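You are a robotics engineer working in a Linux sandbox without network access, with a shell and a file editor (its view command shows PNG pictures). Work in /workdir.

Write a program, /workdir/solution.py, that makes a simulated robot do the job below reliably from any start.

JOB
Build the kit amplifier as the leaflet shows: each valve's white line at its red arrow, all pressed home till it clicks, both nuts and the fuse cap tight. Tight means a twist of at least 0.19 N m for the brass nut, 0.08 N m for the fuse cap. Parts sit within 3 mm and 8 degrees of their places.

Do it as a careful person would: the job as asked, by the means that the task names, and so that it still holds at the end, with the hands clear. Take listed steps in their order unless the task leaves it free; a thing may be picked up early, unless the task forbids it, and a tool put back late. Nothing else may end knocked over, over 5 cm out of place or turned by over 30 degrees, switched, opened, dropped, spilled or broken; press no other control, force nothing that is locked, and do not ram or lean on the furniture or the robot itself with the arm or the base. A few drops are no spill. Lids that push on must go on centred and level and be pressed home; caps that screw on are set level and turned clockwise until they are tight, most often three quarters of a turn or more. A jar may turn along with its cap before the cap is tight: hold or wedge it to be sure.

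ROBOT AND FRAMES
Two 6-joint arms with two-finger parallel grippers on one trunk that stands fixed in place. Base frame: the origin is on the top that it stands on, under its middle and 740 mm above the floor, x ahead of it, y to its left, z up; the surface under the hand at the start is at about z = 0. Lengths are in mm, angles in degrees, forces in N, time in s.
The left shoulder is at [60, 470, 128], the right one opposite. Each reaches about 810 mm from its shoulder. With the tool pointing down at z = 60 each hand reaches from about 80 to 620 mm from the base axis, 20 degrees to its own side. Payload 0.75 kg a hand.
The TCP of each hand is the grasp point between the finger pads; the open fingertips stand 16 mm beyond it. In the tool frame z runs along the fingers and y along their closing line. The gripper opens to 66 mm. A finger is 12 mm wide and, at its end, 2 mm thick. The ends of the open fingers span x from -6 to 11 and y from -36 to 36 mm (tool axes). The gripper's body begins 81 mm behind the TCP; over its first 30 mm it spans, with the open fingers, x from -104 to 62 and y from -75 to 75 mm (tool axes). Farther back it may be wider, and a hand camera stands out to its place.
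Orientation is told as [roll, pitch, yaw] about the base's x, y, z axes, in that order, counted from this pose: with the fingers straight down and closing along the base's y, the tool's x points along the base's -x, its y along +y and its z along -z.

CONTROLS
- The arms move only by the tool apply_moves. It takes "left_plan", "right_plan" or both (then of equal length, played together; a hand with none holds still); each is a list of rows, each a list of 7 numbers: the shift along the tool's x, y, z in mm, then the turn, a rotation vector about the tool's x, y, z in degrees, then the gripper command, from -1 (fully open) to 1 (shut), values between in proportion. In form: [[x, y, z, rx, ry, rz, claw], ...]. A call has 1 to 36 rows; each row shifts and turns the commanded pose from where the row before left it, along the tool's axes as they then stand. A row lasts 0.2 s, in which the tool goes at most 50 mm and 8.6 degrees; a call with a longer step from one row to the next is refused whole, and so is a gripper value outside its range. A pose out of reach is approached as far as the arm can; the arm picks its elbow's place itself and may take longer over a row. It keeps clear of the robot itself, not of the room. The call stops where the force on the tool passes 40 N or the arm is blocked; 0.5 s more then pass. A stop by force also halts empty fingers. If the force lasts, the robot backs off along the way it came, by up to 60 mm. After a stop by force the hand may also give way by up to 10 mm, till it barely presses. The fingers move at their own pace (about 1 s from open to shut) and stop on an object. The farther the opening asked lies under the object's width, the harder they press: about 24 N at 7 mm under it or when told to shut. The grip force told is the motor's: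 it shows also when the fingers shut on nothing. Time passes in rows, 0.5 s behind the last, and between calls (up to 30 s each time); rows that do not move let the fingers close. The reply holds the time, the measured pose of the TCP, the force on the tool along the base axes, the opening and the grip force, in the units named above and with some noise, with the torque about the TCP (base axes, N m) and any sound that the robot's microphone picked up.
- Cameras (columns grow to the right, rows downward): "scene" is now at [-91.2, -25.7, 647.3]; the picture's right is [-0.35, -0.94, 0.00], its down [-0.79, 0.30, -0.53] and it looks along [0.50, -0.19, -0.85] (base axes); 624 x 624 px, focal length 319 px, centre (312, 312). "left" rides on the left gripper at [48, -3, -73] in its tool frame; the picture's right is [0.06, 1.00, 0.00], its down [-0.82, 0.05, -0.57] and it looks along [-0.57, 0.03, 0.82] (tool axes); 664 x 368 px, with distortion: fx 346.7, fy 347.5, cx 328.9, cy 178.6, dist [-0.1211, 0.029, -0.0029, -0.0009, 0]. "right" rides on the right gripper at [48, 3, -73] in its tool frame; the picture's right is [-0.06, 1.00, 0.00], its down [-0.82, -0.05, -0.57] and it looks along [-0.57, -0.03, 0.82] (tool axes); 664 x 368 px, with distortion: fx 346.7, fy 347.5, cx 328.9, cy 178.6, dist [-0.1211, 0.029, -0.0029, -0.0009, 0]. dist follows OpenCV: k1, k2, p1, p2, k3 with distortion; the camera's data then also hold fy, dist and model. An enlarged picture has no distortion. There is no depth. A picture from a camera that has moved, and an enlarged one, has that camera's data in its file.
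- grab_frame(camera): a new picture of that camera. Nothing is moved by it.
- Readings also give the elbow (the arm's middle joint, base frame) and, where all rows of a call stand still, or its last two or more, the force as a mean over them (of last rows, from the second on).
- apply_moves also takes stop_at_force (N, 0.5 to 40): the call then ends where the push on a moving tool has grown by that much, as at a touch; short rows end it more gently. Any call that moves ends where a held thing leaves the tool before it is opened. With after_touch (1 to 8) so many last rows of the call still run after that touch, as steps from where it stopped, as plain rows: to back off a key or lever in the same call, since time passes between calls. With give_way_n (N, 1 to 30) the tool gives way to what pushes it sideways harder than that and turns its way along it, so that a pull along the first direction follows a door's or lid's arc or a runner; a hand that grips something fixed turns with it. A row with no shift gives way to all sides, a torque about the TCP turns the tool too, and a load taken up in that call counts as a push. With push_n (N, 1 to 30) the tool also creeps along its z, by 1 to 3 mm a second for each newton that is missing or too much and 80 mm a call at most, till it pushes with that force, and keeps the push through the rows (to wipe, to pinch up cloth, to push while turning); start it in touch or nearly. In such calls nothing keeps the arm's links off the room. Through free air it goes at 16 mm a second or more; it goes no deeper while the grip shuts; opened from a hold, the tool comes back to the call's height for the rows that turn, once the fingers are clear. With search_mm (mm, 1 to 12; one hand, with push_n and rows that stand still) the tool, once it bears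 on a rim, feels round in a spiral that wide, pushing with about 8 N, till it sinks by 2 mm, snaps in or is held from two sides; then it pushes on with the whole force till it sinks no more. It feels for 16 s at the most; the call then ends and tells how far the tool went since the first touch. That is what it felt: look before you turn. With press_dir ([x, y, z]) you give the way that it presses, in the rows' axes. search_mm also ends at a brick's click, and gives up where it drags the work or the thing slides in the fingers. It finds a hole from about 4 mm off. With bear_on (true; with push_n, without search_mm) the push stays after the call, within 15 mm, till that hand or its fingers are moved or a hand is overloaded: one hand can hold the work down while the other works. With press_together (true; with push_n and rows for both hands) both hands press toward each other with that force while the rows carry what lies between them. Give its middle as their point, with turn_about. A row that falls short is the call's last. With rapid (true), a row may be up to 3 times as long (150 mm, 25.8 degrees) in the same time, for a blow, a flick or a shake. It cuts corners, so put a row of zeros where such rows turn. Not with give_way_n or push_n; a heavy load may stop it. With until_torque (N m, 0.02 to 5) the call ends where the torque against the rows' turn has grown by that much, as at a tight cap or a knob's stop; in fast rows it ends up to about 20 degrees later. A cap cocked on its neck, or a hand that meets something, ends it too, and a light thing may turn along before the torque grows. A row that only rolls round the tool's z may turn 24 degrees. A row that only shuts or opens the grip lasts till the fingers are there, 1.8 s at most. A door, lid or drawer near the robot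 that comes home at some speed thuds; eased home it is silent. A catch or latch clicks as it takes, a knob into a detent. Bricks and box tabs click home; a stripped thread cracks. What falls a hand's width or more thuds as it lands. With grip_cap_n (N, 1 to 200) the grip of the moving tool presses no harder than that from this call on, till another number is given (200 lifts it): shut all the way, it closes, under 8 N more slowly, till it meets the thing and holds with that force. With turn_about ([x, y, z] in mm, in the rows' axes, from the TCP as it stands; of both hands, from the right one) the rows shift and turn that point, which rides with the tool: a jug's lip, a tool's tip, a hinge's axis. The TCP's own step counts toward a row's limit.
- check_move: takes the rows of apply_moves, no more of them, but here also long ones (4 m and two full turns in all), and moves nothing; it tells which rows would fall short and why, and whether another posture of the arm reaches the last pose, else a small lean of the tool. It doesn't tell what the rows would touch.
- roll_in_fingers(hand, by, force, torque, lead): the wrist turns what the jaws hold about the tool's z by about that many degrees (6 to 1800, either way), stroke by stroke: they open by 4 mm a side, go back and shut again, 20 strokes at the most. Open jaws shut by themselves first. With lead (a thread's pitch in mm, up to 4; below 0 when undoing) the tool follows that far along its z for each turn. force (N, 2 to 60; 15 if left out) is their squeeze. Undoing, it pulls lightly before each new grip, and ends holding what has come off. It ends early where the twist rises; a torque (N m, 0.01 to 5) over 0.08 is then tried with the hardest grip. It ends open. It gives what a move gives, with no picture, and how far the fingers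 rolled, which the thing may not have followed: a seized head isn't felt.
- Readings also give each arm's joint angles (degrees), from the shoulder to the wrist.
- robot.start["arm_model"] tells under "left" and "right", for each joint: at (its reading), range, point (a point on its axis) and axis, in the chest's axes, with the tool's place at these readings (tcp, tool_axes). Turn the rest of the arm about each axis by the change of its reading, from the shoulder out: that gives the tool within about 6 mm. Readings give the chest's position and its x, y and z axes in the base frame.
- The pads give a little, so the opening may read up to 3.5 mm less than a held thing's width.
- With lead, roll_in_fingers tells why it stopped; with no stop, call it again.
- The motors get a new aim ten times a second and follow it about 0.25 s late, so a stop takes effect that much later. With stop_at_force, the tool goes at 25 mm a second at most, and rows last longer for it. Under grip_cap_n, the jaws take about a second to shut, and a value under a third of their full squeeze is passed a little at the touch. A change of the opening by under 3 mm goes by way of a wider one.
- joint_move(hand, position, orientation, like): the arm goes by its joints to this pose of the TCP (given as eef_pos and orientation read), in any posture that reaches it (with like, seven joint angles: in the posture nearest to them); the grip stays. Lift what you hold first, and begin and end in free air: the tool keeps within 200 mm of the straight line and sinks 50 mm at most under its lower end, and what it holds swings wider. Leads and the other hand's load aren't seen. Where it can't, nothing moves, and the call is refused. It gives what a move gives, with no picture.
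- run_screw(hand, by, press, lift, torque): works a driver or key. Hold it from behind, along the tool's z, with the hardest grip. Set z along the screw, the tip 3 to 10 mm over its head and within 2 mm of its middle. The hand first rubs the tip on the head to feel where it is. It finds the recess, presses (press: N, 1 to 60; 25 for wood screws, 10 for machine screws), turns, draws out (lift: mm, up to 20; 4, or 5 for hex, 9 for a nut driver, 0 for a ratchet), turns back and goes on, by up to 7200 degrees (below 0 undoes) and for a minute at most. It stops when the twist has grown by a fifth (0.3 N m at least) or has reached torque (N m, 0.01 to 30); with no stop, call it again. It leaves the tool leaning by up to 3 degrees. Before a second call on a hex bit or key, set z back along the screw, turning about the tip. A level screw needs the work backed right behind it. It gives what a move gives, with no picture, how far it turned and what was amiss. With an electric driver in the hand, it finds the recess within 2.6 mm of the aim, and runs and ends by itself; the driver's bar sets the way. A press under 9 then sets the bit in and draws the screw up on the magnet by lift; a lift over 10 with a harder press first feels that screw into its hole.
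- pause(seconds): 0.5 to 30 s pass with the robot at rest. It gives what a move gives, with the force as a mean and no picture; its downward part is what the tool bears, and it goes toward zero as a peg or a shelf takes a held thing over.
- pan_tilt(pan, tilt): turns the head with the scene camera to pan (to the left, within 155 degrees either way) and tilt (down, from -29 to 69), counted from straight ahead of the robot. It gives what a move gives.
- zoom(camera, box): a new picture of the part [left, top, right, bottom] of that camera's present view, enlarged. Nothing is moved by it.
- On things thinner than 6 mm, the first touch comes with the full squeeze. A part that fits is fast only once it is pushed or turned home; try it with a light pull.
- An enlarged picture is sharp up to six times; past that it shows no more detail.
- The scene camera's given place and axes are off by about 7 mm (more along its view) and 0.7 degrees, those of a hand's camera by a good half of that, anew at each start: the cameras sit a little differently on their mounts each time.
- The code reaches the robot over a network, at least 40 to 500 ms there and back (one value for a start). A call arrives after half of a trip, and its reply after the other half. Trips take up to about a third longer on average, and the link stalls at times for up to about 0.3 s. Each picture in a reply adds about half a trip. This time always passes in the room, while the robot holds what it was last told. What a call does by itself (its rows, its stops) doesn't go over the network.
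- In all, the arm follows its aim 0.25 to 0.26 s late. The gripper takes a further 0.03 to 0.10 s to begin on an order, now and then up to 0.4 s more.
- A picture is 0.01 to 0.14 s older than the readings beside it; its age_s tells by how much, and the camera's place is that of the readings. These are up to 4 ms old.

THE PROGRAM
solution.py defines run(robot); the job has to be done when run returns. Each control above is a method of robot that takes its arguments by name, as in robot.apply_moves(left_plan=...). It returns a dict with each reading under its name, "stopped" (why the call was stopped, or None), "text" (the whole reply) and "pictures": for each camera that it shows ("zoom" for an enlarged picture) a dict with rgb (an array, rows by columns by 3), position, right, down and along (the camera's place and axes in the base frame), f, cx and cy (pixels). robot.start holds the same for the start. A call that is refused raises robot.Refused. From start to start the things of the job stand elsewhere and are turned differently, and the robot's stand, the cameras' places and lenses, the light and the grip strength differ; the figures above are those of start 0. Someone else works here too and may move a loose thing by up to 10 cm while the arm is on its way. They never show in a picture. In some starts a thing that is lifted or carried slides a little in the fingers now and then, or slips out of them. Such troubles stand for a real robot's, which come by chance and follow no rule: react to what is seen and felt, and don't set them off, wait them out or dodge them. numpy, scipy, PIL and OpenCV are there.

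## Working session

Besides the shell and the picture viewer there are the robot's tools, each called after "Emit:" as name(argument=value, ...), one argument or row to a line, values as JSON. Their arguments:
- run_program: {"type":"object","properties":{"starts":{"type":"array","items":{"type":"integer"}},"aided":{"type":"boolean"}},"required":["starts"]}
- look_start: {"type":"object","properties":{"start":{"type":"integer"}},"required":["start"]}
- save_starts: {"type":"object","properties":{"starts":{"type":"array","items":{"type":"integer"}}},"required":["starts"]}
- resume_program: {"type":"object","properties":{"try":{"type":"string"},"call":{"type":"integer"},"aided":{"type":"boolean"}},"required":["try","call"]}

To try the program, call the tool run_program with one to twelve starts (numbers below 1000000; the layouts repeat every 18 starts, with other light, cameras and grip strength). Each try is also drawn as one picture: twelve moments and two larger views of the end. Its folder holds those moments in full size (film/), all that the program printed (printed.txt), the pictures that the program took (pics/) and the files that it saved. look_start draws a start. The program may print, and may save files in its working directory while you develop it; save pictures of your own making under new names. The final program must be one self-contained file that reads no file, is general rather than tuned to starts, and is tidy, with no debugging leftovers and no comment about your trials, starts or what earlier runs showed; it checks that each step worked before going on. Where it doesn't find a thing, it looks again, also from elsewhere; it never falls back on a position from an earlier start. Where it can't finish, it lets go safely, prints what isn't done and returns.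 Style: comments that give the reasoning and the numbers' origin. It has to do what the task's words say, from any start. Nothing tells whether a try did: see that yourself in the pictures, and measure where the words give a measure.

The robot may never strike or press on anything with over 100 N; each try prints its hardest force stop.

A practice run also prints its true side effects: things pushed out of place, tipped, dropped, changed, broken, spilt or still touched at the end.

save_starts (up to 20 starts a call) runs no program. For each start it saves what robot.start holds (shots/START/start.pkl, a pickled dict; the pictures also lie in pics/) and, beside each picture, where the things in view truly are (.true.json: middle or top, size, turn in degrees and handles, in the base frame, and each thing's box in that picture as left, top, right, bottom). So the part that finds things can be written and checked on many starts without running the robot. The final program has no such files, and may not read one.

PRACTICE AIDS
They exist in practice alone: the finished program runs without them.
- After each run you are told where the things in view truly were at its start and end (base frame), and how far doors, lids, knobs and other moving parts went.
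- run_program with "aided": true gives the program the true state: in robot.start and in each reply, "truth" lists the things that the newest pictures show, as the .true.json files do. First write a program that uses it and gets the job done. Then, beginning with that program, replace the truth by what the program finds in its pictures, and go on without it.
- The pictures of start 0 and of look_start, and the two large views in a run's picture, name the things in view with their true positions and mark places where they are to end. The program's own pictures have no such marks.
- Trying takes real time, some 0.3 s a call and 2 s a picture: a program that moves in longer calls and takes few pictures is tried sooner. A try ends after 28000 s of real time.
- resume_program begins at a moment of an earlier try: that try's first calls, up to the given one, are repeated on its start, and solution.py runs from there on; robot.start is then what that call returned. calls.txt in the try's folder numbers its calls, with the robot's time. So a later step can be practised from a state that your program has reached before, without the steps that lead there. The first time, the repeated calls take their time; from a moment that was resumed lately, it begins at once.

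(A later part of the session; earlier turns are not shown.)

```bash
cd /workdir && cat src/80_job.py src/35_parts.py
```

```text
# ---------------------------------------------------------------------------------------------
# The job
# ---------------------------------------------------------------------------------------------

def steps():
    """The leaflet's steps in their order: a kind of part and its places."""
    listed = [(TRANSFORMER, STUDS, 50, [108]), (NUT, STUDS, 99.8, [108]),
              (CAPACITOR, CAPACITOR_SOCKETS, 50.5, [58.7]), (RECTIFIER, [RECTIFIER_SOCKET], 50.5, [60.7]),
              (SMALL_VALVE, SMALL_SOCKETS, 50.5, [57.7]), (SHIELD, SMALL_SOCKETS, 50, [108, 57.7]),
              (POWER_VALVE, POWER_SOCKETS, 50.5, [60.7]), (FUSE, [FUSE_HOLDER], 54, [68]),
              (FUSE_CAP, [FUSE_HOLDER], 63, [86, 68]), (JEWEL, [LAMP], 51.5, [59.7]), (KNOB, SHAFTS, 53, [64.3])]
    return [Step(kind, [Place(kind, at, foot, rims) for at in places]) for kind, places, foot, rims in listed]


class Step:
    """The places still to be filled with a kind of part, and the mounted parts that are still to
    be screwed down or pressed home."""

    def __init__(self, kind, places):
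        self.kind, self.places, self.slack = kind, places, []

    @property
    def done(self):
        return not self.places and not self.slack


class Job:
    def __init__(self, robot):
        self.bench, self.steps, self.mishaps = Bench(robot), steps(), (Trouble, robot.Refused)

    def build(self):
        self.bench.calibrate()
        self.bench.survey()
        for step in self.steps:
            self.bench.whim, troubles, upset = 0.0, 0, False
            while not step.done:
                try:
                    if upset:
                        self.recover(step)
                    upset = False
                    self.advance(step)
                except self.mishaps as trouble:
                    print(f"{step.kind.name}: {trouble}")
                    self.bench.whim, troubles, upset = troubles, troubles + 1, True
                    if troubles > 11:
                        return

    def withdraw(self):
        """Leaves both hands empty and out of the way, and tells what isn't done."""
        left = [step for step in self.steps if not step.done]
        for arm in self.bench.arms:
            for _ in range(3):
                try:
                    if left:
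                        self.empty(arm, left[0])
                    self.bench.park(arm)
                    break
                except self.mishaps as trouble:
                    print(f"{arm.name} hand: {trouble}")
        for step in left:
            print(f"Not done: {step.kind.name}")

    def advance(self, step):
        """Makes a mounted part fast, or else mounts the next."""
        bench, kind = self.bench, step.kind
        if step.slack:
            self.make_fast(step.slack[0], step)
        else:
            if not any(part.kind is kind for part in bench.loose):
                bench.search(kind)
            parts = [part for part in bench.loose if part.kind is kind]
            part, place, way = Planner(bench, kind).choose(parts, step.places)
            self.deliver(part, place, way)
            step.places.remove(place)
            # A shield can rock its valve loose unheard, since only a call's last sound is told.
            covered = [other for other in bench.mounted if other.kind is SMALL_VALVE
                       and kind is SHIELD and length((other.seat - part.seat)[:2, 3]) < 1]
            if kind in THREADS or kind in LATCHED and not part.clicked:
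                step.slack += covered + [part]
            step.slack += covered
        for arm in bench.arms if not step.slack else ():
            # What has popped isn't told, so all that stood near is pressed, the shields first.
            near = [part for part in bench.parts() if part in bench.mounted and part.kind in LATCHED
                    and any(length((part.centre - at)[:2]) < 70 for at in arm.pops)]
            step.slack += sorted(near, key=lambda part: part.kind is not SHIELD)
            arm.pops = []

    def make_fast(self, part, step):
        """Screws a mounted part down or presses it home, with the hand that does so best."""
        bench = self.bench
        bench.parts()
        planner = Planner(bench, part.kind)
        plan = planner.stroke if part.kind in THREADS else planner.prod
        (cost, *how), arm = min(((plan(arm, part), arm) for arm in bench.arms), key=lambda way: way[0][0])
        if cost > 100:
            raise Trouble(f"no hand can get at the {part.kind.name}")
        if part.kind in THREADS:
            height, seated = 0.0, Handler(bench, arm).tighten(part, *how)
        else:
            height = Handler(bench, arm).press_home(part, *how)
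            seated = part.clicked or height < 3 and (part.kind not in KEYED or part.kind is not step.kind)
        if not seated and part.kind is not step.kind:
            raise Trouble(f"the {part.kind.name} has come out")
        step.slack.pop(0)
        if not seated:
            # It is gone, stands on a rim, or its key is turned: it has to be put in anew.
            bench.mounted.remove(part)
            bench.loose.append(Part(part.kind, lifted(part.pose, height)))
            bench.lost[part.kind] = part.centre
            step.places.append(part.place)
            raise Trouble(f"the {part.kind.name} is not seated")

    def deliver(self, part, place, way):
        """Takes a part to its place, by way of the table where it needs another hand or grasp."""
        bench, kind = self.bench, part.kind
        for moves in range(16):
            if np.isinf(way[0]) or moves > 9 and not way[1].load:
                break
            _, arm, grasp, opening, stand = way
            handler = Handler(bench, arm)
            if not arm.load:
                if handler.pick(part, grasp, opening) and kind in BASES:
                    handler.find_line()
            elif stand is not None:
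                handler.set_down(stand)
            elif handler.mount(place):
                return
            direct = not arm.load or part.marked or kind not in KEYED
            way = Planner(bench, kind).best(part, place, [arm] if arm.load else bench.arms, direct)
        if not part.upright and all(arm.load is not part for arm in bench.arms):
            # What was taken for a fallen part may be something else.
            bench.loose.remove(part)
            bench.lookalikes.append(part)
        raise Trouble("no way is found to take it to its place")

    def recover(self, step):
        """Empties the hands and maps the table anew."""
        for arm in self.bench.arms:
            self.empty(arm, step)
        self.bench.survey()

    def empty(self, arm, step):
        """Puts down what a hand still holds, and draws the open hand back."""
        bench, handler, part = self.bench, Handler(self.bench, arm), arm.load
        if part and handler.holds():
            arm.rise(20)
            way = Planner(bench, part.kind).best(part, step.places[0], [arm], direct=False)
            if np.isfinite(way[0]):
                return handler.set_down(way[4])
            # With nowhere to take it, it is at least lowered till it bears on something.
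            for _ in range(2):
                arm.press(4, 25)
        if part:
            bench.loose.remove(part)
            bench.lost[part.kind], arm.load = handler.held[:3, 3], None
        if arm.claw == 1:
            arm.jaws(arm.width + 14)
            arm.line(backed(arm.pose, 35), 9)


def run(robot):
    job = Job(robot)
    try:
        job.build()
    except job.mishaps as trouble:
        print(f"Stopping: {trouble}")
    job.withdraw()


# ---------------------------------------------------------------------------------------------
# The parts. Each is round about its z axis, which runs from its foot to its top. A valve's white
# line faces its -y and a knob's pointer its +y, so that when seated they have the chassis's axes.
# ---------------------------------------------------------------------------------------------

class Kind:
    """What a kind of part looks like.

    profile: (radius, height) from the foot up. rings: the circles that show as edges.
    opaque: drums (radius, foot, top) that hide what is behind them.
    paints: bands (radius, height, radius, height) with their colour.
    dome: the profile of the mirror inside a valve's top.
    """

    def __init__(self, name, count, profile, rings, opaque, paints, dome=()):
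        self.name, self.count, self.paints = name, count, paints
        self.profile = np.array(profile, float)
        self.radius, self.height = self.profile.max(0)
        self.middle, self.outlines = self.height / 2 * EZ, {}
        spacing = np.clip(self.height / 30, 1.5, 2.5)
        self.opaque = [Solid(shift(z=foot + 0.2), top - foot - 0.4, r - 0.4)
                       for r, foot, top in opaque]
        self.rings = np.vstack([arc(0, 0, z, r, int(6.3 * r / spacing) + 2) for r, z in rings])
        sides, bends = [], []
        for line in filter(len, (profile, dome)):
            line = np.array([(0, line[0][1]), *line, (0, line[-1][1])], float)
            ways = unit(np.diff(line, axis=0))
            sides += [stroke((*a, 0), (*b, 0), int(length(b - a) / spacing + 0.7))[:, [0, 1, 3, 4]]
                      for a, b in zip(line, line[1:]) if b[1] > a[1]]
            for (r, z), below, above in zip(line[1:], ways, ways[1:]):
                if (r, z) not in rings and below[0] * above[1] > below[1] * above[0]:
                    rows = arc(0, 0, z, r, int(6.3 * r / spacing) + 2)
                    normals = [way[1] * unit(rows[:, :3] * (1, 1, 0)) - way[0] * EZ
                               for way in (below, above)]
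                    bends.append(np.hstack([rows, *normals]))
        self.sides, self.bends = np.vstack(sides), np.vstack(bends + [np.zeros((0, 12))])
        self.points = np.vstack([arc(0, 0, z, np.interp(z, *self.profile.T[::-1]), 12)[:, :3]
                                 for z in np.linspace(0, self.height, int(self.height / 7) + 2)])

    def outline(self, eye):
        """The edges seen from a point in the part's frame. Those from 2 degrees and a tenth of
        the distance away are as good, and the part is round, so each is worked out only once."""
        way = eye - self.middle
        key = round(heading((length(way[:2]), way[2])) / 2), round(10 * np.log(length(way)))
        if key not in self.outlines:
            self.outlines[key] = self.edges_from(
                self.middle + put(turn(1, -2 * key[0]), np.exp(key[1] / 10) * EX))
        return moved(turn(2, heading(way)), self.outlines[key])

    def edges_from(self, eye):
        sight = eye - self.bends[:, :3]
        grazed = (sight * self.bends[:, 6:9]).sum(1) * (sight * self.bends[:, 9:]).sum(1) < 0
        edges = [self.rings, self.bends[grazed, :6]]
        # A side is seen edge-on where its normal stands square to the line of sight.
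        r, z, outward, upward = self.sides.T
        cosine = (r + outward / upward * (eye[2] - z)) / max(length(eye[:2]), 1e-6)
        for sign in (-1, 1):
            a = np.arctan2(eye[1], eye[0]) + sign * np.arccos(np.clip(cosine, -1, 1))
            c, s = np.cos(a), np.sin(a)
            edges.append(np.stack([r * c, r * s, z, outward * c, outward * s, upward], 1)
                         [abs(cosine) < 0.97])
        edges = np.vstack(edges)
        # Foreshortened edges keep a fitting share of their samples, spread by the golden ratio.
        share = length(np.cross(edges[:, 3:], unit(eye - edges[:, :3])))
        return unhidden(edges[np.arange(len(edges)) * 0.618 % 1 < share], eye, self.opaque)

    def solid(self, pose):
        return Solid(pose, self.height, self.radius)

    def painted(self, eye):
        """For each paint, points of it that face the eye."""
        for (r0, z0, r1, z1), colour in self.paints:
            points = np.vstack([arc(0, 0, z0 + k * (z1 - z0), r0 + k * (r1 - r0), 24)[:, :3]
                                for k in (0.2, 0.5, 0.8)])
            normals = unit(points * (1, 1, 0)) * (z1 - z0) - EZ * (r1 - r0)
            # Seen at a slant, bare metal mirrors what is round it.
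            facing = (unit(normals) * unit(eye - points)).sum(1) > (0.45 if colour is COPPER else 0.2)
            yield unhidden(points[facing], eye, self.opaque), colour


# A colour is a range of log(red / green), log(blue / green) and log(brightness), wide enough for
# sun and shade and for the cameras' colour casts.
DARK = (-0.35, 0.4), (-0.5, 0.3), (0, 4.2)
SLATE = (-0.2, 0.1), (-0.1, 0.18), (3.2, 4.8)
WHITE = (-0.18, 0.16), (-0.18, 0.12), (4.3, 6)
CREAM = (-0.13, 0.12), (-0.24, 0.02), (4.85, 6)
PALE = (-0.18, 0.3), (-0.45, 0.12), (4.2, 6)
GOLD = (-0.05, 0.33), (-1.15, -0.6), (3.8, 5.6)
COPPER = (0.45, 0.8), (-1.25, -0.45), (3.4, 4.8)
RED = (0.8, 2), (-0.55, 0.3), (2.8, 4.8)
BRICK = (0.45, 2), (-0.4, 0.3), (2.8, 4.8)
BLUE = (-0.8, 0.1), (0.25, 0.8), (3.3, 5.1)
WOOD = (0.05, 0.32), (-0.5, -0.1), (4, 5.4)
PLAIN = SLATE, CREAM, GOLD, BLUE

TRANSFORMER = Kind("transformer", 2, [(27.5, 0), (27.5, 41.5), (25.5, 44)],
                   [(27.5, 0), (27.5, 7.8), (27.5, 14), (26.5, 43), (3.3, 44)], [(27.5, 0, 42)],
                   [((27.5, 16, 27.5, 40), DARK), ((24, 44, 6, 44), SLATE)])
NUT = Kind("brass nut", 2, [(7.8, 0), (7.8, 4), (12.5, 4), (12.5, 13)],
           [(12.5, 4), (12.5, 13), (3, 13)], [(12.5, 4, 13)], [((11.5, 13, 4, 13), GOLD), ((8.5, 4, 11.5, 4), GOLD)])
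CAPACITOR = Kind("capacitor", 2, [(8, 0), (8, 8), (14, 8), (14, 58)],
                 [(14, 8), (14, 13.2), (14, 16.4), (14, 58), (11.5, 58)], [(14, 8, 58)],
                 [((14, 20, 14, 55), BLUE), ((10, 58, 1, 58), WHITE)])
RECTIFIER = Kind("rectifier valve", 1,
                 [(9.3, 0), (9.3, 10), (16, 10), (16, 28.5), (13.5, 28.5), (18.3, 63), (13, 82),
                  (12.7, 94), (10, 98), (3, 102)],
                 [(16, 10), (16, 28.5), (11.6, 38), (11.6, 81.5), (11, 92.5)],
                 [(16, 10, 28.5), (6, 38, 81), (11.6, 81, 82), (11, 92.5, 95.5), (8, 95, 98)],
                 [((16, 12, 16, 27), BRICK)],
                 [(11, 92.5), (9.8, 96), (3.5, 99)])
POWER_VALVE = Kind("power valve", 2,
                   [(9.3, 0), (9.3, 10), (16, 10), (16, 28.3), (14.6, 28.3), (14.6, 83), (12.5, 90),
                    (4, 95)],
                   [(16, 10), (16, 28.3), (11.9, 37), (11.9, 76.3), (11.2, 85.5)],
                   [(16, 10, 28.3), (6, 37, 76), (11.9, 75.8, 76.8), (11.2, 85.5, 88), (8, 88, 91)],
                   [((16, 12, 16, 27), DARK)],
                   [(11.2, 85.5), (9, 89.5), (3, 92)])
SMALL_VALVE = Kind("small valve", 2,
                   [(5.6, 0), (5.6, 7), (10.3, 7), (10.4, 49), (7.5, 54.5), (2, 57)],
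                   [(10.3, 7), (10.2, 12), (8.4, 18), (8.4, 44.7), (8.2, 46.8)],
                   [(10.2, 7, 12), (4.5, 18, 44), (8.4, 44.2, 45.2), (8.2, 46.8, 50), (6, 50, 52.5)],
                   [((10.2, 7.5, 10.2, 11.5), DARK)],
                   [(8.2, 46.8), (7.4, 50.5), (2, 53.7)])
SHIELD = Kind("valve shield", 2, [(14.1, 0), (14.1, 48)],
              [(14.1, 0), (14.1, 10.5), (14.1, 37.7), (14.1, 48), (12, 48)], [(14.1, 0, 48)],
              [((14.1, 12, 14.1, 47), COPPER), ((14.1, 48, 12, 48), COPPER)])
FUSE = Kind("fuse", 1, [(3.1, 0), (3.1, 32)], [(3.1, 26.3), (3.1, 32), (3.1, 5.5), (3.1, 0)], [(3.1, 0, 32)],
            [((3, 15, 3, 26), WHITE)])
FUSE_CAP = Kind("fuse cap", 1, [(11, 0), (11, 30)], [(11, 0), (11, 30)], [(11, 0, 30)],
                [((11, 3, 11, 27), DARK), ((10, 30, 1, 30), SLATE)])
JEWEL = Kind("lamp lens", 1, [(9, 0), (9, 11), (4, 17)], [(9, 0), (9, 11)], [(9, 0, 11), (6, 11, 14)],
             [((8.5, 11.5, 4, 17), RED), ((9, 1, 9, 10), RED)])
KNOB = Kind("pointer knob", 2, [(14, 0), (13.3, 16.5), (11.5, 18.7)], [(14, 0), (12.5, 17.7)],
            [(13.4, 0, 17)], [((11, 18.7, 2, 18.7), CREAM), ((14, 1, 13.4, 16), PALE)])
KINDS = [TRANSFORMER, NUT, CAPACITOR, RECTIFIER, SMALL_VALVE, SHIELD, POWER_VALVE, FUSE, FUSE_CAP,
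         JEWEL, KNOB]
```

```bash
cd /workdir && cat src/38_finding.py
```

```text
# ---------------------------------------------------------------------------------------------
# Finding things in a picture
# ---------------------------------------------------------------------------------------------

def seen_outline(shape, solids=()):
    """A shape's outline as Fit asks for it, less what the solids hide."""
    def outline(view, pose):
        rows = shape.outline(put(inverse(pose), view.eye))
        shown = unhidden(np.column_stack([put(pose, rows[:, :3]), rows]), view.eye, solids)
        return shown[:, 3:]
    return outline


def table_spots(view, zone, spacing, height=0.0):
    """Points of a grid over a zone (x, x, y, y) whose surroundings the view shows."""
    x, y = np.meshgrid(*[np.arange(low + spacing / 2, high + spacing / 2, spacing)
                         for low, high in (zone[:2], zone[2:])])
    spots = np.stack([x.ravel(), y.ravel(), 0 * x.ravel() + height], 1)
    around = spots[:, None] + arc(0, 0, 0, 0.4 * spacing, 6)[:, :3]
    return spots[view.shows(view.project(around)).any(1)]


def matches(edges, shape, attitudes, zone, spacing, least):
    """Poses of a shape that score at least so much, the best first.

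    An attitude is a pose but for its place on the table. Perspective changes the outline little
    within a cell of the grid, so there it is only slid about.
    """
    view, found = edges.view, []
    cells = table_spots(view, zone, spacing, put(attitudes[0], shape.middle)[2])
    cells = [cell for cell in cells if edges.busy(cell, 0.6 * spacing + shape.middle[2])]
    for attitude in attitudes:
        middle = put(attitude, shape.middle)
        for cell in cells:
            spot = np.array([*cell[:2], middle[2]])
            pose = shift(*(spot - middle)) @ attitude
            outline = shape.outline(put(inverse(pose), view.eye))
            score, offset = edges.best(moved(pose, outline[::len(outline) // 150 + 1]), 0.62 * spacing * view.scale(spot))
            if score > least:
                there = view.on_level(view.project(spot) + offset, middle[2])
                found.append((score, shift(*(there - spot)) @ pose))
    return [pose for _, pose in sorted(found, key=lambda entry: -entry[0])]


def distinct(poses, shape, count, apart, turned=180):
    """The first so many poses, less each that is much like one before it."""
    kept, middles, axes = [], np.zeros((0, 3)), np.zeros((0, 3))
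    for pose in poses:
        middle = put(pose, shape.middle)
        alike = (length(middles - middle) < apart) & (axes @ pose[:3, 2] >= np.cos(np.radians(turned)))
        if len(kept) < count and not alike.any():
            kept.append(pose)
            middles, axes = np.vstack([middles, middle]), np.vstack([axes, pose[:3, 2]])
    return kept


def likeness(views, shape, pose, solids=()):
    """How well the views show a shape at a pose: 0.5 to 0.9 if it is there, else under 0.45.

    That is its edges' mean score, less up to 0.4 for wrong colours. A glimpse counts less.
    """
    scores, misses = [], [0.0]
    for view in views:
        scores.append(agreement(view, moved(pose, seen_outline(shape, solids)(view, pose))))
        for points, colour in shape.painted(put(inverse(pose), view.eye)):
            pixels = view.project(unhidden(put(pose, points), view.eye, solids))
            pixels = pixels[view.shows(pixels)]
            if len(pixels) > 3:
                red, green, blue = np.log(view.sample(pixels, view.rgb) + 6.0).T
                tints = np.stack([red - green, blue - green, (red + green + blue) / 3], 1)
                off = abs(tints - np.clip(tints, *np.transpose(colour))) @ (1.5, 1.5, 0.4)
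                misses.append(np.percentile(off, 40))
                if colour in PLAIN:
                    misses.append(max(np.median(view.sample(pixels, view.slopes)) - 3, 0) / 15)
    scores = np.concatenate(scores)
    whole = len(shape.outline(put(inverse(pose), views[0].eye)))
    return scores.sum() / max(len(scores), 0.4 * whole, 25) - min(sum(misses), 0.4)


def find_furniture(views, shape, yaws, zone, others):
    """The pose of a large thing that stands flat, not where the others do; None if there is none."""
    def best(guesses):
        poses = [Fit(views, seen_outline(shape), guess, (8, 8, 0.01, 0.01, 0.01, 5), (8, 5, 3, 2)).pose
                 for guess in guesses]
        return max(((likeness(views, shape, pose), pose) for pose in poses), key=lambda entry: entry[0])

    edges = EdgeMap(views[0].without(others), max(3 * views[0].scale(300 * EX), 1.5))
    spacing = 100 - 0.5 * shape.middle[2]  # A tall thing's outline changes sooner with its place.
    guesses = matches(edges, shape, [turn(2, yaw) for yaw in yaws], zone, spacing, 0.03)[:20]
    if guesses:
        # Lines that run side by side can hold a fit in the wrong place, so it is shaken once.
        pose = best(guesses)[1]
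        score, pose = best([pose @ shift(x) @ turn(2, yaw) for x in (-6, 0, 6) for yaw in (-3, 0, 3)])
        if score > 0.55:
            return pose
    return None


def table_end(view):
    """The y at which the table's wood ends on the right, or goes out of sight. The wood has
    log(red / blue) over 0.4, walls under 0.15."""
    x, y = np.meshgrid(np.arange(250, 660, 10), np.arange(-560, -900, -3))
    pixels = view.project(np.stack([x, y, 0 * x], -1))
    red, _, blue = np.log(view.sample(pixels, view.rgb) + 6.0).T
    wooden = ((red - blue > 0.27).T & view.shows(pixels)).sum(1) > 5
    return min(y[wooden, 0], default=0)


def rested(kind, pose, eye, supports):
    """One picture tells distance poorly: slides a pose along the line of sight till it lies as
    low as it can without sinking into anything. The supports' sides may be 4 mm off."""
    sight, fars = unit(put(pose, kind.middle) - eye), np.arange(-30, 30, 0.5)
    poses = np.array([shift(*(far * sight)) @ pose for far in fars])
    sunk = np.maximum(-np.max([clearances(supports, shift(*aside) @ poses, kind.points)
                               for aside in arc(0, 0, 0, 4, 6)[:, :3]], 0), 0)
    return poses[(poses[:, 2, 3] + 0.25 * abs(fars) + 3 * sunk + 100 * (sunk > 5)).argmin()]


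def tipped(kind):
    """Attitudes of a part that has fallen: flat, propped on something, or on its head."""
    attitudes = [turn(2, yaw) @ turn(1, tilt) for tilt in ((90, 65) if kind.height > 50 else (90,))
                 for yaw in np.arange(0, 360, 10 if kind.height > 30 else 20)]
    if kind in (TRANSFORMER, NUT, CAPACITOR, FUSE_CAP, KNOB):
        attitudes.append(turn(1, 180))
    return [lifted(pose, -put(pose, kind.points)[:, 2].min()) for pose in attitudes]


class Part:
    """A part, where it is, and whether its line or pointer is known to follow that pose."""

    def __init__(self, kind, pose, score=0.0):
        self.kind, self.pose, self.score = kind, pose, score
        self.marked = self.laid_out = self.strained = self.clicked = self.reseated = self.doubted = False
        self.place, self.seat, self.turned = None, None, 0.0

    @property
    def centre(self):
        return put(self.pose, self.kind.middle)

    @property
    def solid(self):
        return self.kind.solid(self.pose)

    @property
    def upright(self):
        return lean(self.pose) < 12

    def overlaps(self, other):
        return any(b.solid.gap(put(a.pose, a.kind.points * (0.5, 0.5, 1)))[12:-12].min() < -1
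                   for a, b in ((self, other), (other, self)))


# How far a rough match may be off, along and about the part's own axes.
STANDING, FALLEN = (4, 4, 0.01, 0.01, 0.01, 0.01), (6, 6, 6, 8, 8, 0.01)


def in_the_way(solids, view, kind, pose):
    """The solids that may hide some of a part."""
    middle = put(pose, kind.middle)
    return [solid for solid in solids if solid.gap([middle])[0] > 0
            and (solid.low < np.maximum(middle + kind.height, view.eye)).all()
            and (solid.high > np.minimum(middle - kind.height, view.eye)).all()]


def sighting(views, kind, pose, spread, solids):
    """A part fitted to the views from a rough pose, and scored."""
    hiding = in_the_way(solids, views[0], kind, pose)
    reaches = max(views[0].scale(pose[:3, 3]) / 1.7, 1) * np.array([4, 3, 2, 2])
    pose = Fit(views, seen_outline(kind, hiding), pose, spread, reaches).pose
    return Part(kind, pose, likeness(views, kind, pose, hiding))


def recognised(view, kind, pose, spread, solids, reach):
    """A part that should be within reach mm of a pose, fitted from there and from the best match.
    A rack's hole can match better than the part does: so if the fit is poor, a wide reach is
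    searched once more, a ninth at a time."""
    def matched(x, y, reach):
        middle = put(shift(x, y) @ pose, kind.middle)
        offset = edges.best(moved(shift(x, y) @ pose, outline), reach * scale)[1]
        return shift(*view.on_level(view.project(middle) + offset, middle[2]) - middle + (x, y, 0)) @ pose

    def best(guesses):
        return max((sighting([view], kind, guess, spread, solids) for guess in guesses),
                   key=lambda part: part.score)

    scale = view.scale(put(pose, kind.middle))
    outline = seen_outline(kind, in_the_way(solids, view, kind, pose))(view, pose)
    if not len(outline):
        return best([pose])
    edges = EdgeMap(view, 0.8 * scale)
    part = best([pose, matched(0, 0, reach)])
    if part.score < 0.45 and reach > 10:
        asides = np.array([-2, 0, 2]) * reach / 3
        part = max(part, best(matched(x, y, reach / 3) for x in asides for y in asides),
                   key=lambda part: part.score)
    return part


def regripped(view, kind, pose, pads, spread, solids):
    """Fits of a held part that has slid down, or tipped about the pads' x or y, each with what it
    has to score more than an unmoved fit to be believed."""
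    scale, tall, hold = view.scale(put(pose, kind.middle)), kind.height > 40, inverse(pads) @ pose
    edges, guesses = EdgeMap(view, 0.8 * scale), []
    for slide, swing, roll in itertools.product(range(-3, 19, 3), range(-12, 13, 3 if tall else 12),
                                                (-4, 0, 4) if tall else (0,)):
        guess = lifted(pads, -slide) @ turn(1, swing) @ turn(0, roll) @ hold
        outline, middle = moved(guess, kind.outline(put(inverse(guess), view.eye))), put(guess, kind.middle)
        outline = outline[view.shows(view.project(outline[:, :3]))]
        if len(outline) > 10:
            score, offset = edges.best(outline, 2 * scale)
            aside = view.on_level(view.project(middle) + offset, middle[2]) - middle
            doubt = 0.08 + 0.004 * (abs(slide) + abs(swing) + abs(roll))
            guesses.append((score - doubt, doubt, shift(*aside) @ guess))
    return [(sighting([view], kind, guess, spread, solids), doubt)
            for _, doubt, guess in sorted(guesses, key=lambda entry: -entry[0])[:8]]


def shaken(views, part, solids):
    """The best fit round about a fallen part's: its many like edges can hold a fit awry."""
    kind = part.kind
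    for _ in range(2):
        about = part.pose @ shift(*kind.middle)
        shakes = np.vstack([np.diag([0, 0, 4, 6, 8, 0])[2:5] * sign for sign in (-1, 1)])
        part = max([part] + [sighting(views, kind, about @ twist(x) @ shift(*-kind.middle), FALLEN,
                                      solids) for x in shakes], key=lambda part: part.score)
    return part


def stands_out(view, pose):
    """Whether a lying fuse's white body is lighter than what is on both sides of it, as the long
    edges of the racks are not."""
    aside = unit(np.cross(pose[:3, 2], view.eye - pose[:3, 3]))
    body = put(pose, np.outer(range(9, 24, 2), EZ))
    tones = [np.median(view.sample(view.project(body + k * aside)).min(-1)) for k in (-6.5, 0, 6.5)]
    return tones[1] > max(tones[::2]) + 15


def find_parts(views, wanted, zone, supports, racks, known, level=0.0):
    """The parts that views show in a zone at a level, no more of a kind than wanted says.

    supports are the solids of the furniture, racks the racks with their poses, and known the
    parts that are accounted for. What stands clearly is taken first; the kinds that are still
    missing then are sought in every attitude, among the edges that nothing explains.
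    """
    def standing(kind):
        poses = matches(edges, kind, [shift(z=level)], zone, spacing, 0.12)
        holes = [pose @ shift(0, y, z) for rack, pose in racks
                 for y, _, z, kinds in rack.holes if kind in kinds]
        parts = [sighting(views, kind, pose, STANDING, solids())
                 for pose in distinct(poses, kind, 10, 3)]
        return [part for part in parts if clearances(supports, [part.pose], kind.points) > -6] + [
            sighting(views, kind, pose, STANDING, solids()) for pose in holes
            if zone[0] < pose[0, 3] < zone[1] and zone[2] < pose[1, 3] < zone[3]]

    def fallen(kind):
        poses = matches(edges, kind, [lifted(pose, level) for pose in tipped(kind)], zone,
                        2 * spacing, 0.05)
        poses = sorted(poses, key=lambda pose: kind is FUSE and not stands_out(view, pose))
        parts = [sighting(views, kind, pose, FALLEN, solids()) for pose in distinct(poses, kind, 50, 6, 8)]
        for part in sorted(parts, key=lambda part: -part.score + doubt(part))[:5]:
            part = shaken(views, part, solids())
            if len(views) == 1:
                part.pose = rested(kind, part.pose, view.eye, supports)
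            if clearances(supports, [part.pose], kind.points) > -4:
                yield part

    def doubt(part):
        """Squat parts seldom fall over, and their few edges fit in many places."""
        if part.kind is FUSE:
            return 0.1 if stands_out(view, part.pose) else 0.42
        return 0.25 * (part.kind.height < 50)

    def merit(part):
        """A part that neither stands nor lies needs something to lean on. Any small ring looks like
        a standing fuse, which is likely only in a rack's hole (4 mm up)."""
        kind, unpropped = part.kind, False
        if 12 < abs(lean(part.pose) - 90) < 78:
            middle = put(part.pose, kind.points[abs(kind.points[:, 2] / kind.height - 0.6) < 0.3])
            unpropped = min(solid.gap(middle).min() for solid in solids()) > 4
        if part.upright:
            return part.score - 0.15 * (kind is FUSE and part.pose[2, 3] < level + 2)
        return part.score - doubt(part) - 0.15 * unpropped

    def take(parts, least):
        for part in sorted(parts, key=merit, reverse=True):
            kind = part.kind
            if (merit(part) > least and kind in missing()
                    and not any(part.overlaps(other) for other in known + found)):
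                # Edges that a part just taken explains or hides no longer count for this one.
                hiding = in_the_way(solids(), view, kind, part.pose)
                part.score = min(part.score, likeness(views, kind, part.pose, hiding) + 0.1)
                if merit(part) > least:
                    found.append(part)

    def missing():
        return [kind for kind in wanted if sum(part.kind is kind for part in found) < wanted[kind]]

    def solids():
        return supports + [part.solid for part in known + found]

    view, found = views[0], []
    ground = view.on_level(view.centre, level)
    scale, spacing = view.scale(ground), min(length(ground - view.eye) / 14, 45)
    view = view.without([solid for solid in supports if solid.high[2] > level + 20])
    edges = EdgeMap(view, 1.1 * scale)
    take([part for kind in missing() for part in standing(kind)], 0.6)
    if missing():
        edges = EdgeMap(view.without([part.solid for part in known + found]), 1.5 * scale)
        take([part for kind in missing() for part in standing(kind)], 0.52)
        take([part for kind in missing() for part in (*standing(kind), *fallen(kind))], 0.42)
    return found


# A valve's white line runs up its base: the base's radius, and the heights between which to look.
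BASES = {RECTIFIER: (16.2, 13, 26), POWER_VALVE: (16.2, 13, 26), SMALL_VALVE: (10.5, 8, 11.3)}
DEGREES = np.arange(360)


def ridges(view, rings, width):
    """For each degree round some rings, how much lighter it is than both its sides."""
    tone = np.median(view.sample(view.project(rings)).min(-1), 0)
    tone = np.mean([np.roll(tone, k) for k in range(-int(width / 4), int(width / 4) + 1)], 0)
    sides = np.roll(tone, int(width)), np.roll(tone, -int(width))
    return tone - np.maximum(*sides), tone - np.minimum(*sides)


def peak(values, near, span):
    """The middle of the hump of some values by degree that lies within a span of a degree."""
    around = near + np.arange(-span, span + 1)
    values = np.nan_to_num(values[around % 360])
    weights = np.maximum(values - 0.4 * values.max(), 0) + 1e-9
    return weights @ around / weights.sum()


def line_contrast(view, kind, pose):
    """How clearly a white line of 2.2 mm shows at each degree round a valve; NaN where unseen."""
    radius, low, high = BASES[kind]
    rings = np.array([moved(pose, arc(0, 0, z, radius, 360, -0.5, 359.5))[:, :3]
                      for z in np.linspace(low, high, 5)])
    facing = heading(put(inverse(pose), view.eye))
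    seen = (abs(wrap(DEGREES - facing)) < 58) & view.shows(view.project(rings)).all(0)
    return np.where(seen, ridges(view, rings, np.degrees(2.2 / radius))[0], np.nan)


def pointer_turn(view, pose):
    """How far a knob's black pointer lies from the +y of its pose; None if it doesn't show."""
    rings = np.array([moved(pose, arc(0, 0, KNOB.height, r, 360, -0.5, 359.5))[:, :3]
                      for r in np.linspace(6, 10, 5)])
    darkness = -ridges(view, rings, 18)[1]
    return wrap(peak(darkness, darkness.argmax(), 15) - 90) if darkness.max() > 25 else None


def agreed_line(contrasts):
    """The degree at which all views that have it in sight show a line (None if there is none),
    and whether two of them do. The line's contrast is 40 and more, the grain's under 10."""
    nearby = np.fmax.reduce([np.roll(contrasts, k, 1) for k in range(-4, 5)]) + 0 * contrasts
    least = np.nan_to_num(np.fmin.reduce(nearby))
    best = least.argmax()
    if least[best] < 14:
        return None, False
    seeing = contrasts[np.isfinite(contrasts[:, best])]
    return np.mean([peak(view, best, 14) for view in seeing]), len(seeing) > 1
```

```bash
cd /workdir && cat src/70_plan.py
```

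```text
# ---------------------------------------------------------------------------------------------
# Choosing hands, grasps and ways. Costs are rough measures of risk: 1 is worth avoiding.
# ---------------------------------------------------------------------------------------------

# Where the pads meet a part: the height on its axis, and how far beyond the TCP that lies. The
# second grip is for where the first has no room. The rectifier rolls on its bulge, so it is
# taken by its straight top.
GRIPS = {TRANSFORMER: [(28, 6), (26, 11)], NUT: [(9, 11), (10, 12.5)],
         CAPACITOR: [(41, 5), (38, 11)], RECTIFIER: [(88, 11), (63, 11)],
         SMALL_VALVE: [(38, 6), (36, 11)], SHIELD: [(38, 6), (36, 11)],
         POWER_VALVE: [(57, 5), (57, 11)], FUSE: [(24, 12), (19, 20.7)],
         FUSE_CAP: [(22, 10), (24, 12)], JEWEL: [(7.5, 12), (8, 13.5)], KNOB: [(11, 10), (12, 12)]}
KEYED = (*BASES, KNOB)
# Setting a part down on the way and taking it up again; laying it out in the open before that.
DETOUR, LAYING_OUT = 3.0, 17.0


def girth(kind, grasp):
    """The part's width between the pads, whose ends lie about 10 mm beyond the TCP."""
    height = grasp[..., 2, 3] + 10 * grasp[..., 2, 2]
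    return 2 * np.interp(height[..., None] + (-5, 0, 5), *kind.profile.T[::-1]).max(-1)


def shallow(kind, tilt):
    """How far beyond the TCP a lying part's axis is if the fingertips' lower corner, 7 mm from
    their middle, keeps 1.2 mm over the table; 13.5 mm at least."""
    tilt = np.radians(abs(tilt))
    return max(16.5 + (1.2 + 7 * np.cos(tilt) - kind.radius) / np.sin(tilt), 13.5)


def standoff(kind, grasp):
    """How far back along the tool the fingertips are well clear of a part (35 mm at least)."""
    depths = (grasp[..., :3, 2] @ kind.points.T).min(-1) - (grasp[..., :3, 2] * grasp[..., :3, 3]).sum(-1)
    return np.maximum(26.5 - depths, 35)


def backed(tools, distances):
    tools = np.array(tools)
    tools[..., :3, 3] -= np.asarray(distances)[..., None] * tools[..., :3, 2]
    return tools


def lift_off(arm, tool):
    """Where a hand goes with a part just gripped: up, and outward if it is beside the arm's base."""
    outward = (tool[:3, 3] - arm.shoulder) * (1, 1, 0)
    return shift(*12 * unit(outward) * (length(outward) < 165)) @ lifted(tool, 25)


def cheapest(costs):
    return np.unravel_index(costs.argmin(), costs.shape)


class Place:
    """Where a part belongs: its pose on the chassis, and the heights above that pose at which
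    its foot meets a rim on the way down."""

    def __init__(self, kind, at, foot, rims):
        self.kind, self.seat, self.rims = kind, shift(*at, foot), [rim - foot for rim in rims]


class Planner:
    """Weighs the ways to bring parts of one kind to their places.

    A table holds a cost for each grasp: a row for each grip and tilt, a column for each azimuth
    about the part's axis. A grasp is the tool's pose in the part's frame.
    """

    def __init__(self, bench, kind):
        self.bench, self.kind, self.tables, self.free_spots = bench, kind, {}, None
        rows = [(*grip, tilt, 0, (0.4 + 1.6 * (kind is RECTIFIER)) * k) for k, grip in enumerate(GRIPS[kind])
                for tilt in (0, 12, -12, 25, -25, 45, -45, 60, -60)]
        self.usual = len(rows)
        # A fallen part, or one close by an arm's base, may leave room only for the very
        # fingertips, at one of its ends or with the edge of the pads.
        rows += [(share * kind.height, shallow(kind, tilt), tilt, 0, 1 + 4 * abs(share - 0.55))
                 for share in (0.25, 0.42, 0.6, 0.85) for tilt in (45, -45, 60, -60, 75, -75, 90, -90)]
        rows += [(height, 12, tilt, aside, 2.5) for height in (GRIPS[kind][1][0], 0.45 * kind.height)
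                 for tilt in (12, -12, 25, -25) for aside in (-3.5, 3.5)]
        self.all_grasps = SPINS @ np.array([shift(z=height) @ turn(1, tilt) @ TOOL_DOWN @ shift(aside, 0, -depth)
                                            for height, depth, tilt, aside, _ in rows])[:, None]
        self.grasps, self.awkward = self.all_grasps[:self.usual], np.array(rows)[:, 4:]
        # Held level, a part swings about pads that are far from its middle.
        self.overhang = abs(np.array(rows)[:, :1] - kind.height / 2) / 20

    def table(self, arm, pose, grasps, rise, but=None, fine=False):
        """The cost of each grasp of a part at a pose, and the opening to come and go with.

        The part must be able to rise by so much. Fine work wants a steady, upright hand.
        """
        key = arm.name, pose.tobytes(), grasps.tobytes()
        if key not in self.tables:
            tools, strain = pose @ grasps, self.bench.strain
            leaning = np.degrees(np.arccos(np.clip(-tools[..., 2, 2], -1, 1)))
            costs = (strain(arm, tools) * (1 if fine else 0.5) + (leaning / (15 if fine else 40)) ** 2
                     + 0.3 * strain(arm, lifted(tools, rise))
                     + 0.1 * strain(arm, backed(tools, standoff(self.kind, grasps))))
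            costs[leaning > 75] = np.inf
            openings, girths = np.zeros(costs.shape), girth(self.kind, grasps).round()
            for width in np.unique(girths[np.isfinite(costs)]):
                these = np.isfinite(costs) & (girths == width)
                extra, openings[these] = self.room(tools[these], width, but, not fine)
                costs[these] += extra
            costs += self.bench.whim * self.bench.chance.random(costs.shape)
            self.spare_base(arm, tools, standoff(self.kind, grasps), costs)
            self.tables[key] = costs, openings
        return self.tables[key]

    @staticmethod
    def spare_base(arm, tools, standoffs, costs):
        """Adds to the costs what the robot's guard round the arm's base forbids.

        To within 5 mm, it keeps five points of the wide open hand so far from four points in
        the base. Grasps that come near that are put to check_move, till the four best are known.
        """
        base = [arm.shoulder * (1, 1, 0) + (x, y, 54) for x in (-18, 29) for y in (-19, 19)]
        hand = np.array([(4, -33, 12, 1), (4, 33, 12, 1), (1, -42, -44, 1), (1, 42, -44, 1), (-76, 0, -117, 1)])
        placed = (hand @ np.swapaxes(tools, -1, -2))[..., :3]
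        gaps = (length(placed[..., None, :] - base).min(-1) - (88, 88, 109, 109, 92)).min(-1)
        costs += np.where(gaps < -9, np.inf, (np.maximum(15 - gaps, 0) / 8) ** 2)
        for barred in arm.barred:
            costs += 8 * ((length(tools[..., :3, 3] - barred[:3, 3]) < 15)
                          & (length(tools[..., :3, 0] - barred[:3, 0]) < 0.45))
        known = 0
        for k in np.argsort(costs, None)[:np.isfinite(costs).sum() * (gaps.min() < 13)]:
            k = np.unravel_index(k, costs.shape)
            before = backed(tools[k], standoffs[k])
            if gaps[k] > 13 or known < 4 and arm.permits(lifted(before, 60), lifted(before, 30), before,
                                                         tools[k], lift_off(arm, tools[k])):
                known += 1
            else:
                costs[k] = np.inf

    def room(self, tools, width, but, on_table):
        """What the things round a hand cost, and how wide its fingers can open."""
        solids = self.bench.obstacles(but)
        gaps = clearances(solids, tools, BODY_POINTS)
        costs, openings = np.full(len(tools), np.inf), np.zeros(len(tools))
        for margin, needed, cost in ((9, 4, 0), (5, 3, 1), (3, 1.5, 3), (2, -1, 10)):
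            left = np.flatnonzero(np.isinf(costs) & (gaps > 3))
            if len(left):
                opening = min(width + 2 * margin, OPENING)
                # Below the fingertips 1 mm is enough: hence the lift.
                fits = left[clearances(solids, lifted(tools[left], needed - 1),
                                       finger_points(opening)) > needed]
                costs[fits], openings[fits] = cost, opening
        if on_table:
            tips = np.array([(x, side * (width / 2 + out), 13, 1)
                             for x in (-5, 5) for side in (-1, 1) for out in (6, 13)])
            tips = (tips @ tools.transpose(0, 2, 1))[..., :3]
            costs += 8 * (self.bench.cluttered(tips) * (tips[..., 2] < 18)).mean(1)
        return costs + (np.maximum(15 - gaps, 0) / 8) ** 2, openings

    def at_place(self, arm, place, grasps, but):
        """The table for mounting a part."""
        pose = self.bench.chassis @ place.seat
        costs, openings = self.table(arm, pose, grasps, place.rims[0] + 10, but, fine=True)
        # The hand's camera looks along the tool's -x, and should have the chassis before it.
        inward = unit(self.bench.chassis[:2, 3] - pose[:2, 3])
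        return costs + 0.3 * (1 + (pose @ grasps)[..., :2, 0] @ inward), openings

    def stroke(self, arm, part):
        """For screwing a part down: (cost, first grasp, degrees free to turn clockwise, opening)."""
        costs, openings = self.table(arm, part.pose, self.grasps, 10, part, fine=True)
        free = (costs < costs.min(1)[:, None] + 3.5) & (self.bench.strain(arm, part.pose @ self.grasps) < 8)
        steps = np.cumprod([np.roll(free, k, 1) for k in range(29)], 0).sum(0) - 1
        costs = costs.min(1)[:, None] + self.awkward[:self.usual] + 25 / np.maximum(steps, 0.1)
        row, column = cheapest(costs)
        passed = (column - np.arange(max(steps[row, column], 0) + 1)) % len(AZIMUTHS)
        return costs[row, column], self.grasps[row, column], 10 * steps[row, column], openings[row, passed].min()

    def prod(self, arm, part):
        """For pressing on a part's top with the fingertips: (cost, tool pose in its frame)."""
        grasps = SPINS @ np.array([shift(z=self.kind.height) @ turn(1, tilt) @ TOOL_DOWN @ shift(z=-16)
                                   for tilt in (0, 12, -12, 25, -25)])[:, None]
        tools = part.pose @ grasps
        costs = (self.table(arm, part.pose, grasps, 18, part, fine=True)[0]
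                 + length(tools - arm.pose)[..., :3].sum(-1) / 300 + 0.2 * (1 - tools[..., :3, 0] @ arm.pose[:3, 0]))
        return costs.min(), grasps[cheapest(costs)]

    def spots(self, radius):
        """Bare places of a radius on the table, and what each costs."""
        bench = self.bench
        spots = table_spots(bench.mosaic, (0, 560, -560, 480), 30)
        gaps = np.min([solid.gap(spots + 5 * EZ) for solid in bench.obstacles()], 0) - radius
        keep = (gaps > 14) & bench.in_sight(bench.mosaic, spots + 25 * EZ)
        keep &= np.all([length((spots - arm.shoulder)[:, :2]) > 210 for arm in bench.arms], 0)
        spots, gaps = spots[keep], gaps[keep]
        around = spots[:, None] + np.vstack([arc(0, 0, 3, r, 12)[:, :3]
                                             for r in (5, radius, radius + 12)])
        return spots, (20 * bench.cluttered(around).mean(1) + (np.maximum(40 - gaps, 0) / 20) ** 2
                       + bench.whim * bench.chance.random(len(spots)))

    def likely_spots(self, radius, target, *uses):
        """The few spots most worth weighing in full, judged by reach alone; a use is an arm and
        its grasps."""
        if self.free_spots is None or self.free_spots[0] != radius:
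            self.free_spots = radius, *self.spots(radius)
        _, spots, own = self.free_spots
        places = np.array([shift(*spot) for spot in spots]).reshape(-1, 1, 1, 4, 4)
        costs, chosen = own + length(spots - target) / 500, []
        for arm, grasps in uses:
            tools = places @ grasps[:, ::3]
            costs = costs + (0.6 * self.bench.strain(arm, lifted(tools, 20))
                             + 3 * (1 + tools[..., 2, 2])).min((1, 2))
        for k in np.argsort(costs)[:np.isfinite(costs).sum()]:
            if len(chosen) < 3 and all(length(spots[k] - spots[j]) > 50 for j in chosen):
                chosen.append(k)
        return [(shift(*spots[k]), own[k]) for k in chosen]

    def laid_out(self, arm):
        """Yields (cost, pose) for laying the held part flat where a better grasp is free."""
        kind, grasp = self.kind, inverse(arm.hold)
        flat = turn(1, 90) @ shift(*-kind.middle) @ min(SPINS, key=lambda spin: (spin @ grasp)[0, 3])
        # A part that is thinner than the fingertips is let go just above the table.
        tips = put(flat @ grasp, finger_points(2 * kind.radius))[:, 2].min()
        flat = SPINS[::3] @ lifted(flat, max(kind.radius, 1.3 - tips))
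        for spot, cost in self.likely_spots(kind.height / 2 + 8, arm.pose[:3, 3], (arm, self.grasps[:5])):
            for pose in spot @ flat:
                down = self.table(arm, pose, grasp[None, None], 15, arm.load)[0].min()
                # Only a grasp that leans well toward the part's top can stand it up.
                yield cost + down + self.table(arm, pose, self.grasps[14:], 25, arm.load)[0].min(), pose

    def ways(self, part, place, arm, direct):
        """Yields (cost, grasp, opening to take it with, pose to set it down in or None) for an arm.

        If the arm already holds the part, its grasp is given. A part that is round, or whose
        line is yet unknown, can be mounted at any azimuth; else only at the one it was taken at.
        """
        def mounting(costs):
            if self.kind not in KEYED:
                return np.broadcast_to(costs.min(1)[:, None], costs.shape)
            if part.marked:
                return costs
            luck = np.minimum(costs, costs.min() + DETOUR + 1).mean(1)
            return np.broadcast_to(luck[:, None], costs.shape)

        if arm.load is part:
            grasps = (SPINS @ inverse(arm.hold))[None]
            taking, openings = np.where(AZIMUTHS == 0, 0, np.inf)[None], np.zeros((1, 36))
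        else:
            at_ease = part.upright and length((part.centre - arm.shoulder)[:2]) > 150
            grasps = self.grasps if at_ease else self.all_grasps
            taking, openings = self.table(arm, part.pose, grasps, 25, part)
            taking = taking + (self.awkward + self.overhang * (not part.upright))[:len(grasps)]
        if np.isinf(taking).all():
            return
        usable = taking.min(1) < taking.min() + 12
        grasps, taking, openings = grasps[usable], taking[usable], openings[usable]
        if direct:
            costs = taking + mounting(self.at_place(arm, place, grasps, arm.load)[0])
            best = cheapest(costs)
            yield costs[best], grasps[best], openings[best], None
            if costs[best] < taking.min() + DETOUR + 1:
                return
        target = put(self.bench.chassis, place.seat[:3, 3])
        for taker in self.bench.arms:
            later = self.at_place(taker, place, self.grasps, arm.load)[0] + self.awkward[:self.usual]
            if np.isinf(later).all():
                continue
            # By the time it is taken up again its line is known.
            if not (self.kind in KEYED and part.marked):
                later = np.broadcast_to(later.min(1)[:, None], later.shape)
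            for spot, cost in self.likely_spots(self.kind.radius, target, (arm, grasps), (taker, self.grasps[:5])):
                down = self.table(arm, spot, grasps, 15, arm.load)[0]
                up = self.table(taker, spot, self.grasps, 25, arm.load)[0]
                for k, spin in enumerate(SPINS):
                    first = taking + np.roll(down, -k, 1)
                    second = min((np.roll(up, -k, 1) + later).min(), 40)
                    best = cheapest(first)
                    yield DETOUR + cost + first[best] + second, grasps[best], openings[best], spot @ spin

    def best(self, part, place, arms, direct=True):
        """The cheapest way: (cost, arm, grasp, opening, pose to set the part down in or None)."""
        ways = [(way[0], arm, *way[1:]) for arm in arms for way in self.ways(part, place, arm, direct)]
        least = min([way[0] for way in ways], default=np.inf)
        for arm in arms if least > LAYING_OUT and not part.upright else ():
            if arm.load is part:
                ways += [(LAYING_OUT + cost, arm, None, None, pose) for cost, pose in self.laid_out(arm)]
            elif not part.laid_out:
                costs, openings = self.table(arm, part.pose, self.all_grasps, 25, part)
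                best = cheapest(costs + self.awkward)
                ways.append((LAYING_OUT + costs[best], arm, self.all_grasps[best], openings[best], None))
        return min(ways, key=lambda way: way[0], default=(np.inf,))

    def choose(self, parts, places):
        """The part and place to do next, with an eye to the pair that is left, and the way."""
        def vacant(place, part):
            at = put(self.bench.chassis, place.seat[:3, 3])
            return all(length((other.centre - at)[:2]) > 30 for other in parts if other is not part)

        ways = {(part, place): self.best(part, place, self.bench.arms) if vacant(place, part) else (np.inf,)
                for part in parts for place in places}

        def in_all(pair):
            rest = [way[0] for other, way in ways.items() if not set(other) & set(pair)]
            return ways[pair][0] + 0.9 * min(min(rest, default=0), 30)

        pair = min(ways, key=in_all)
        return *pair, ways[pair]
```

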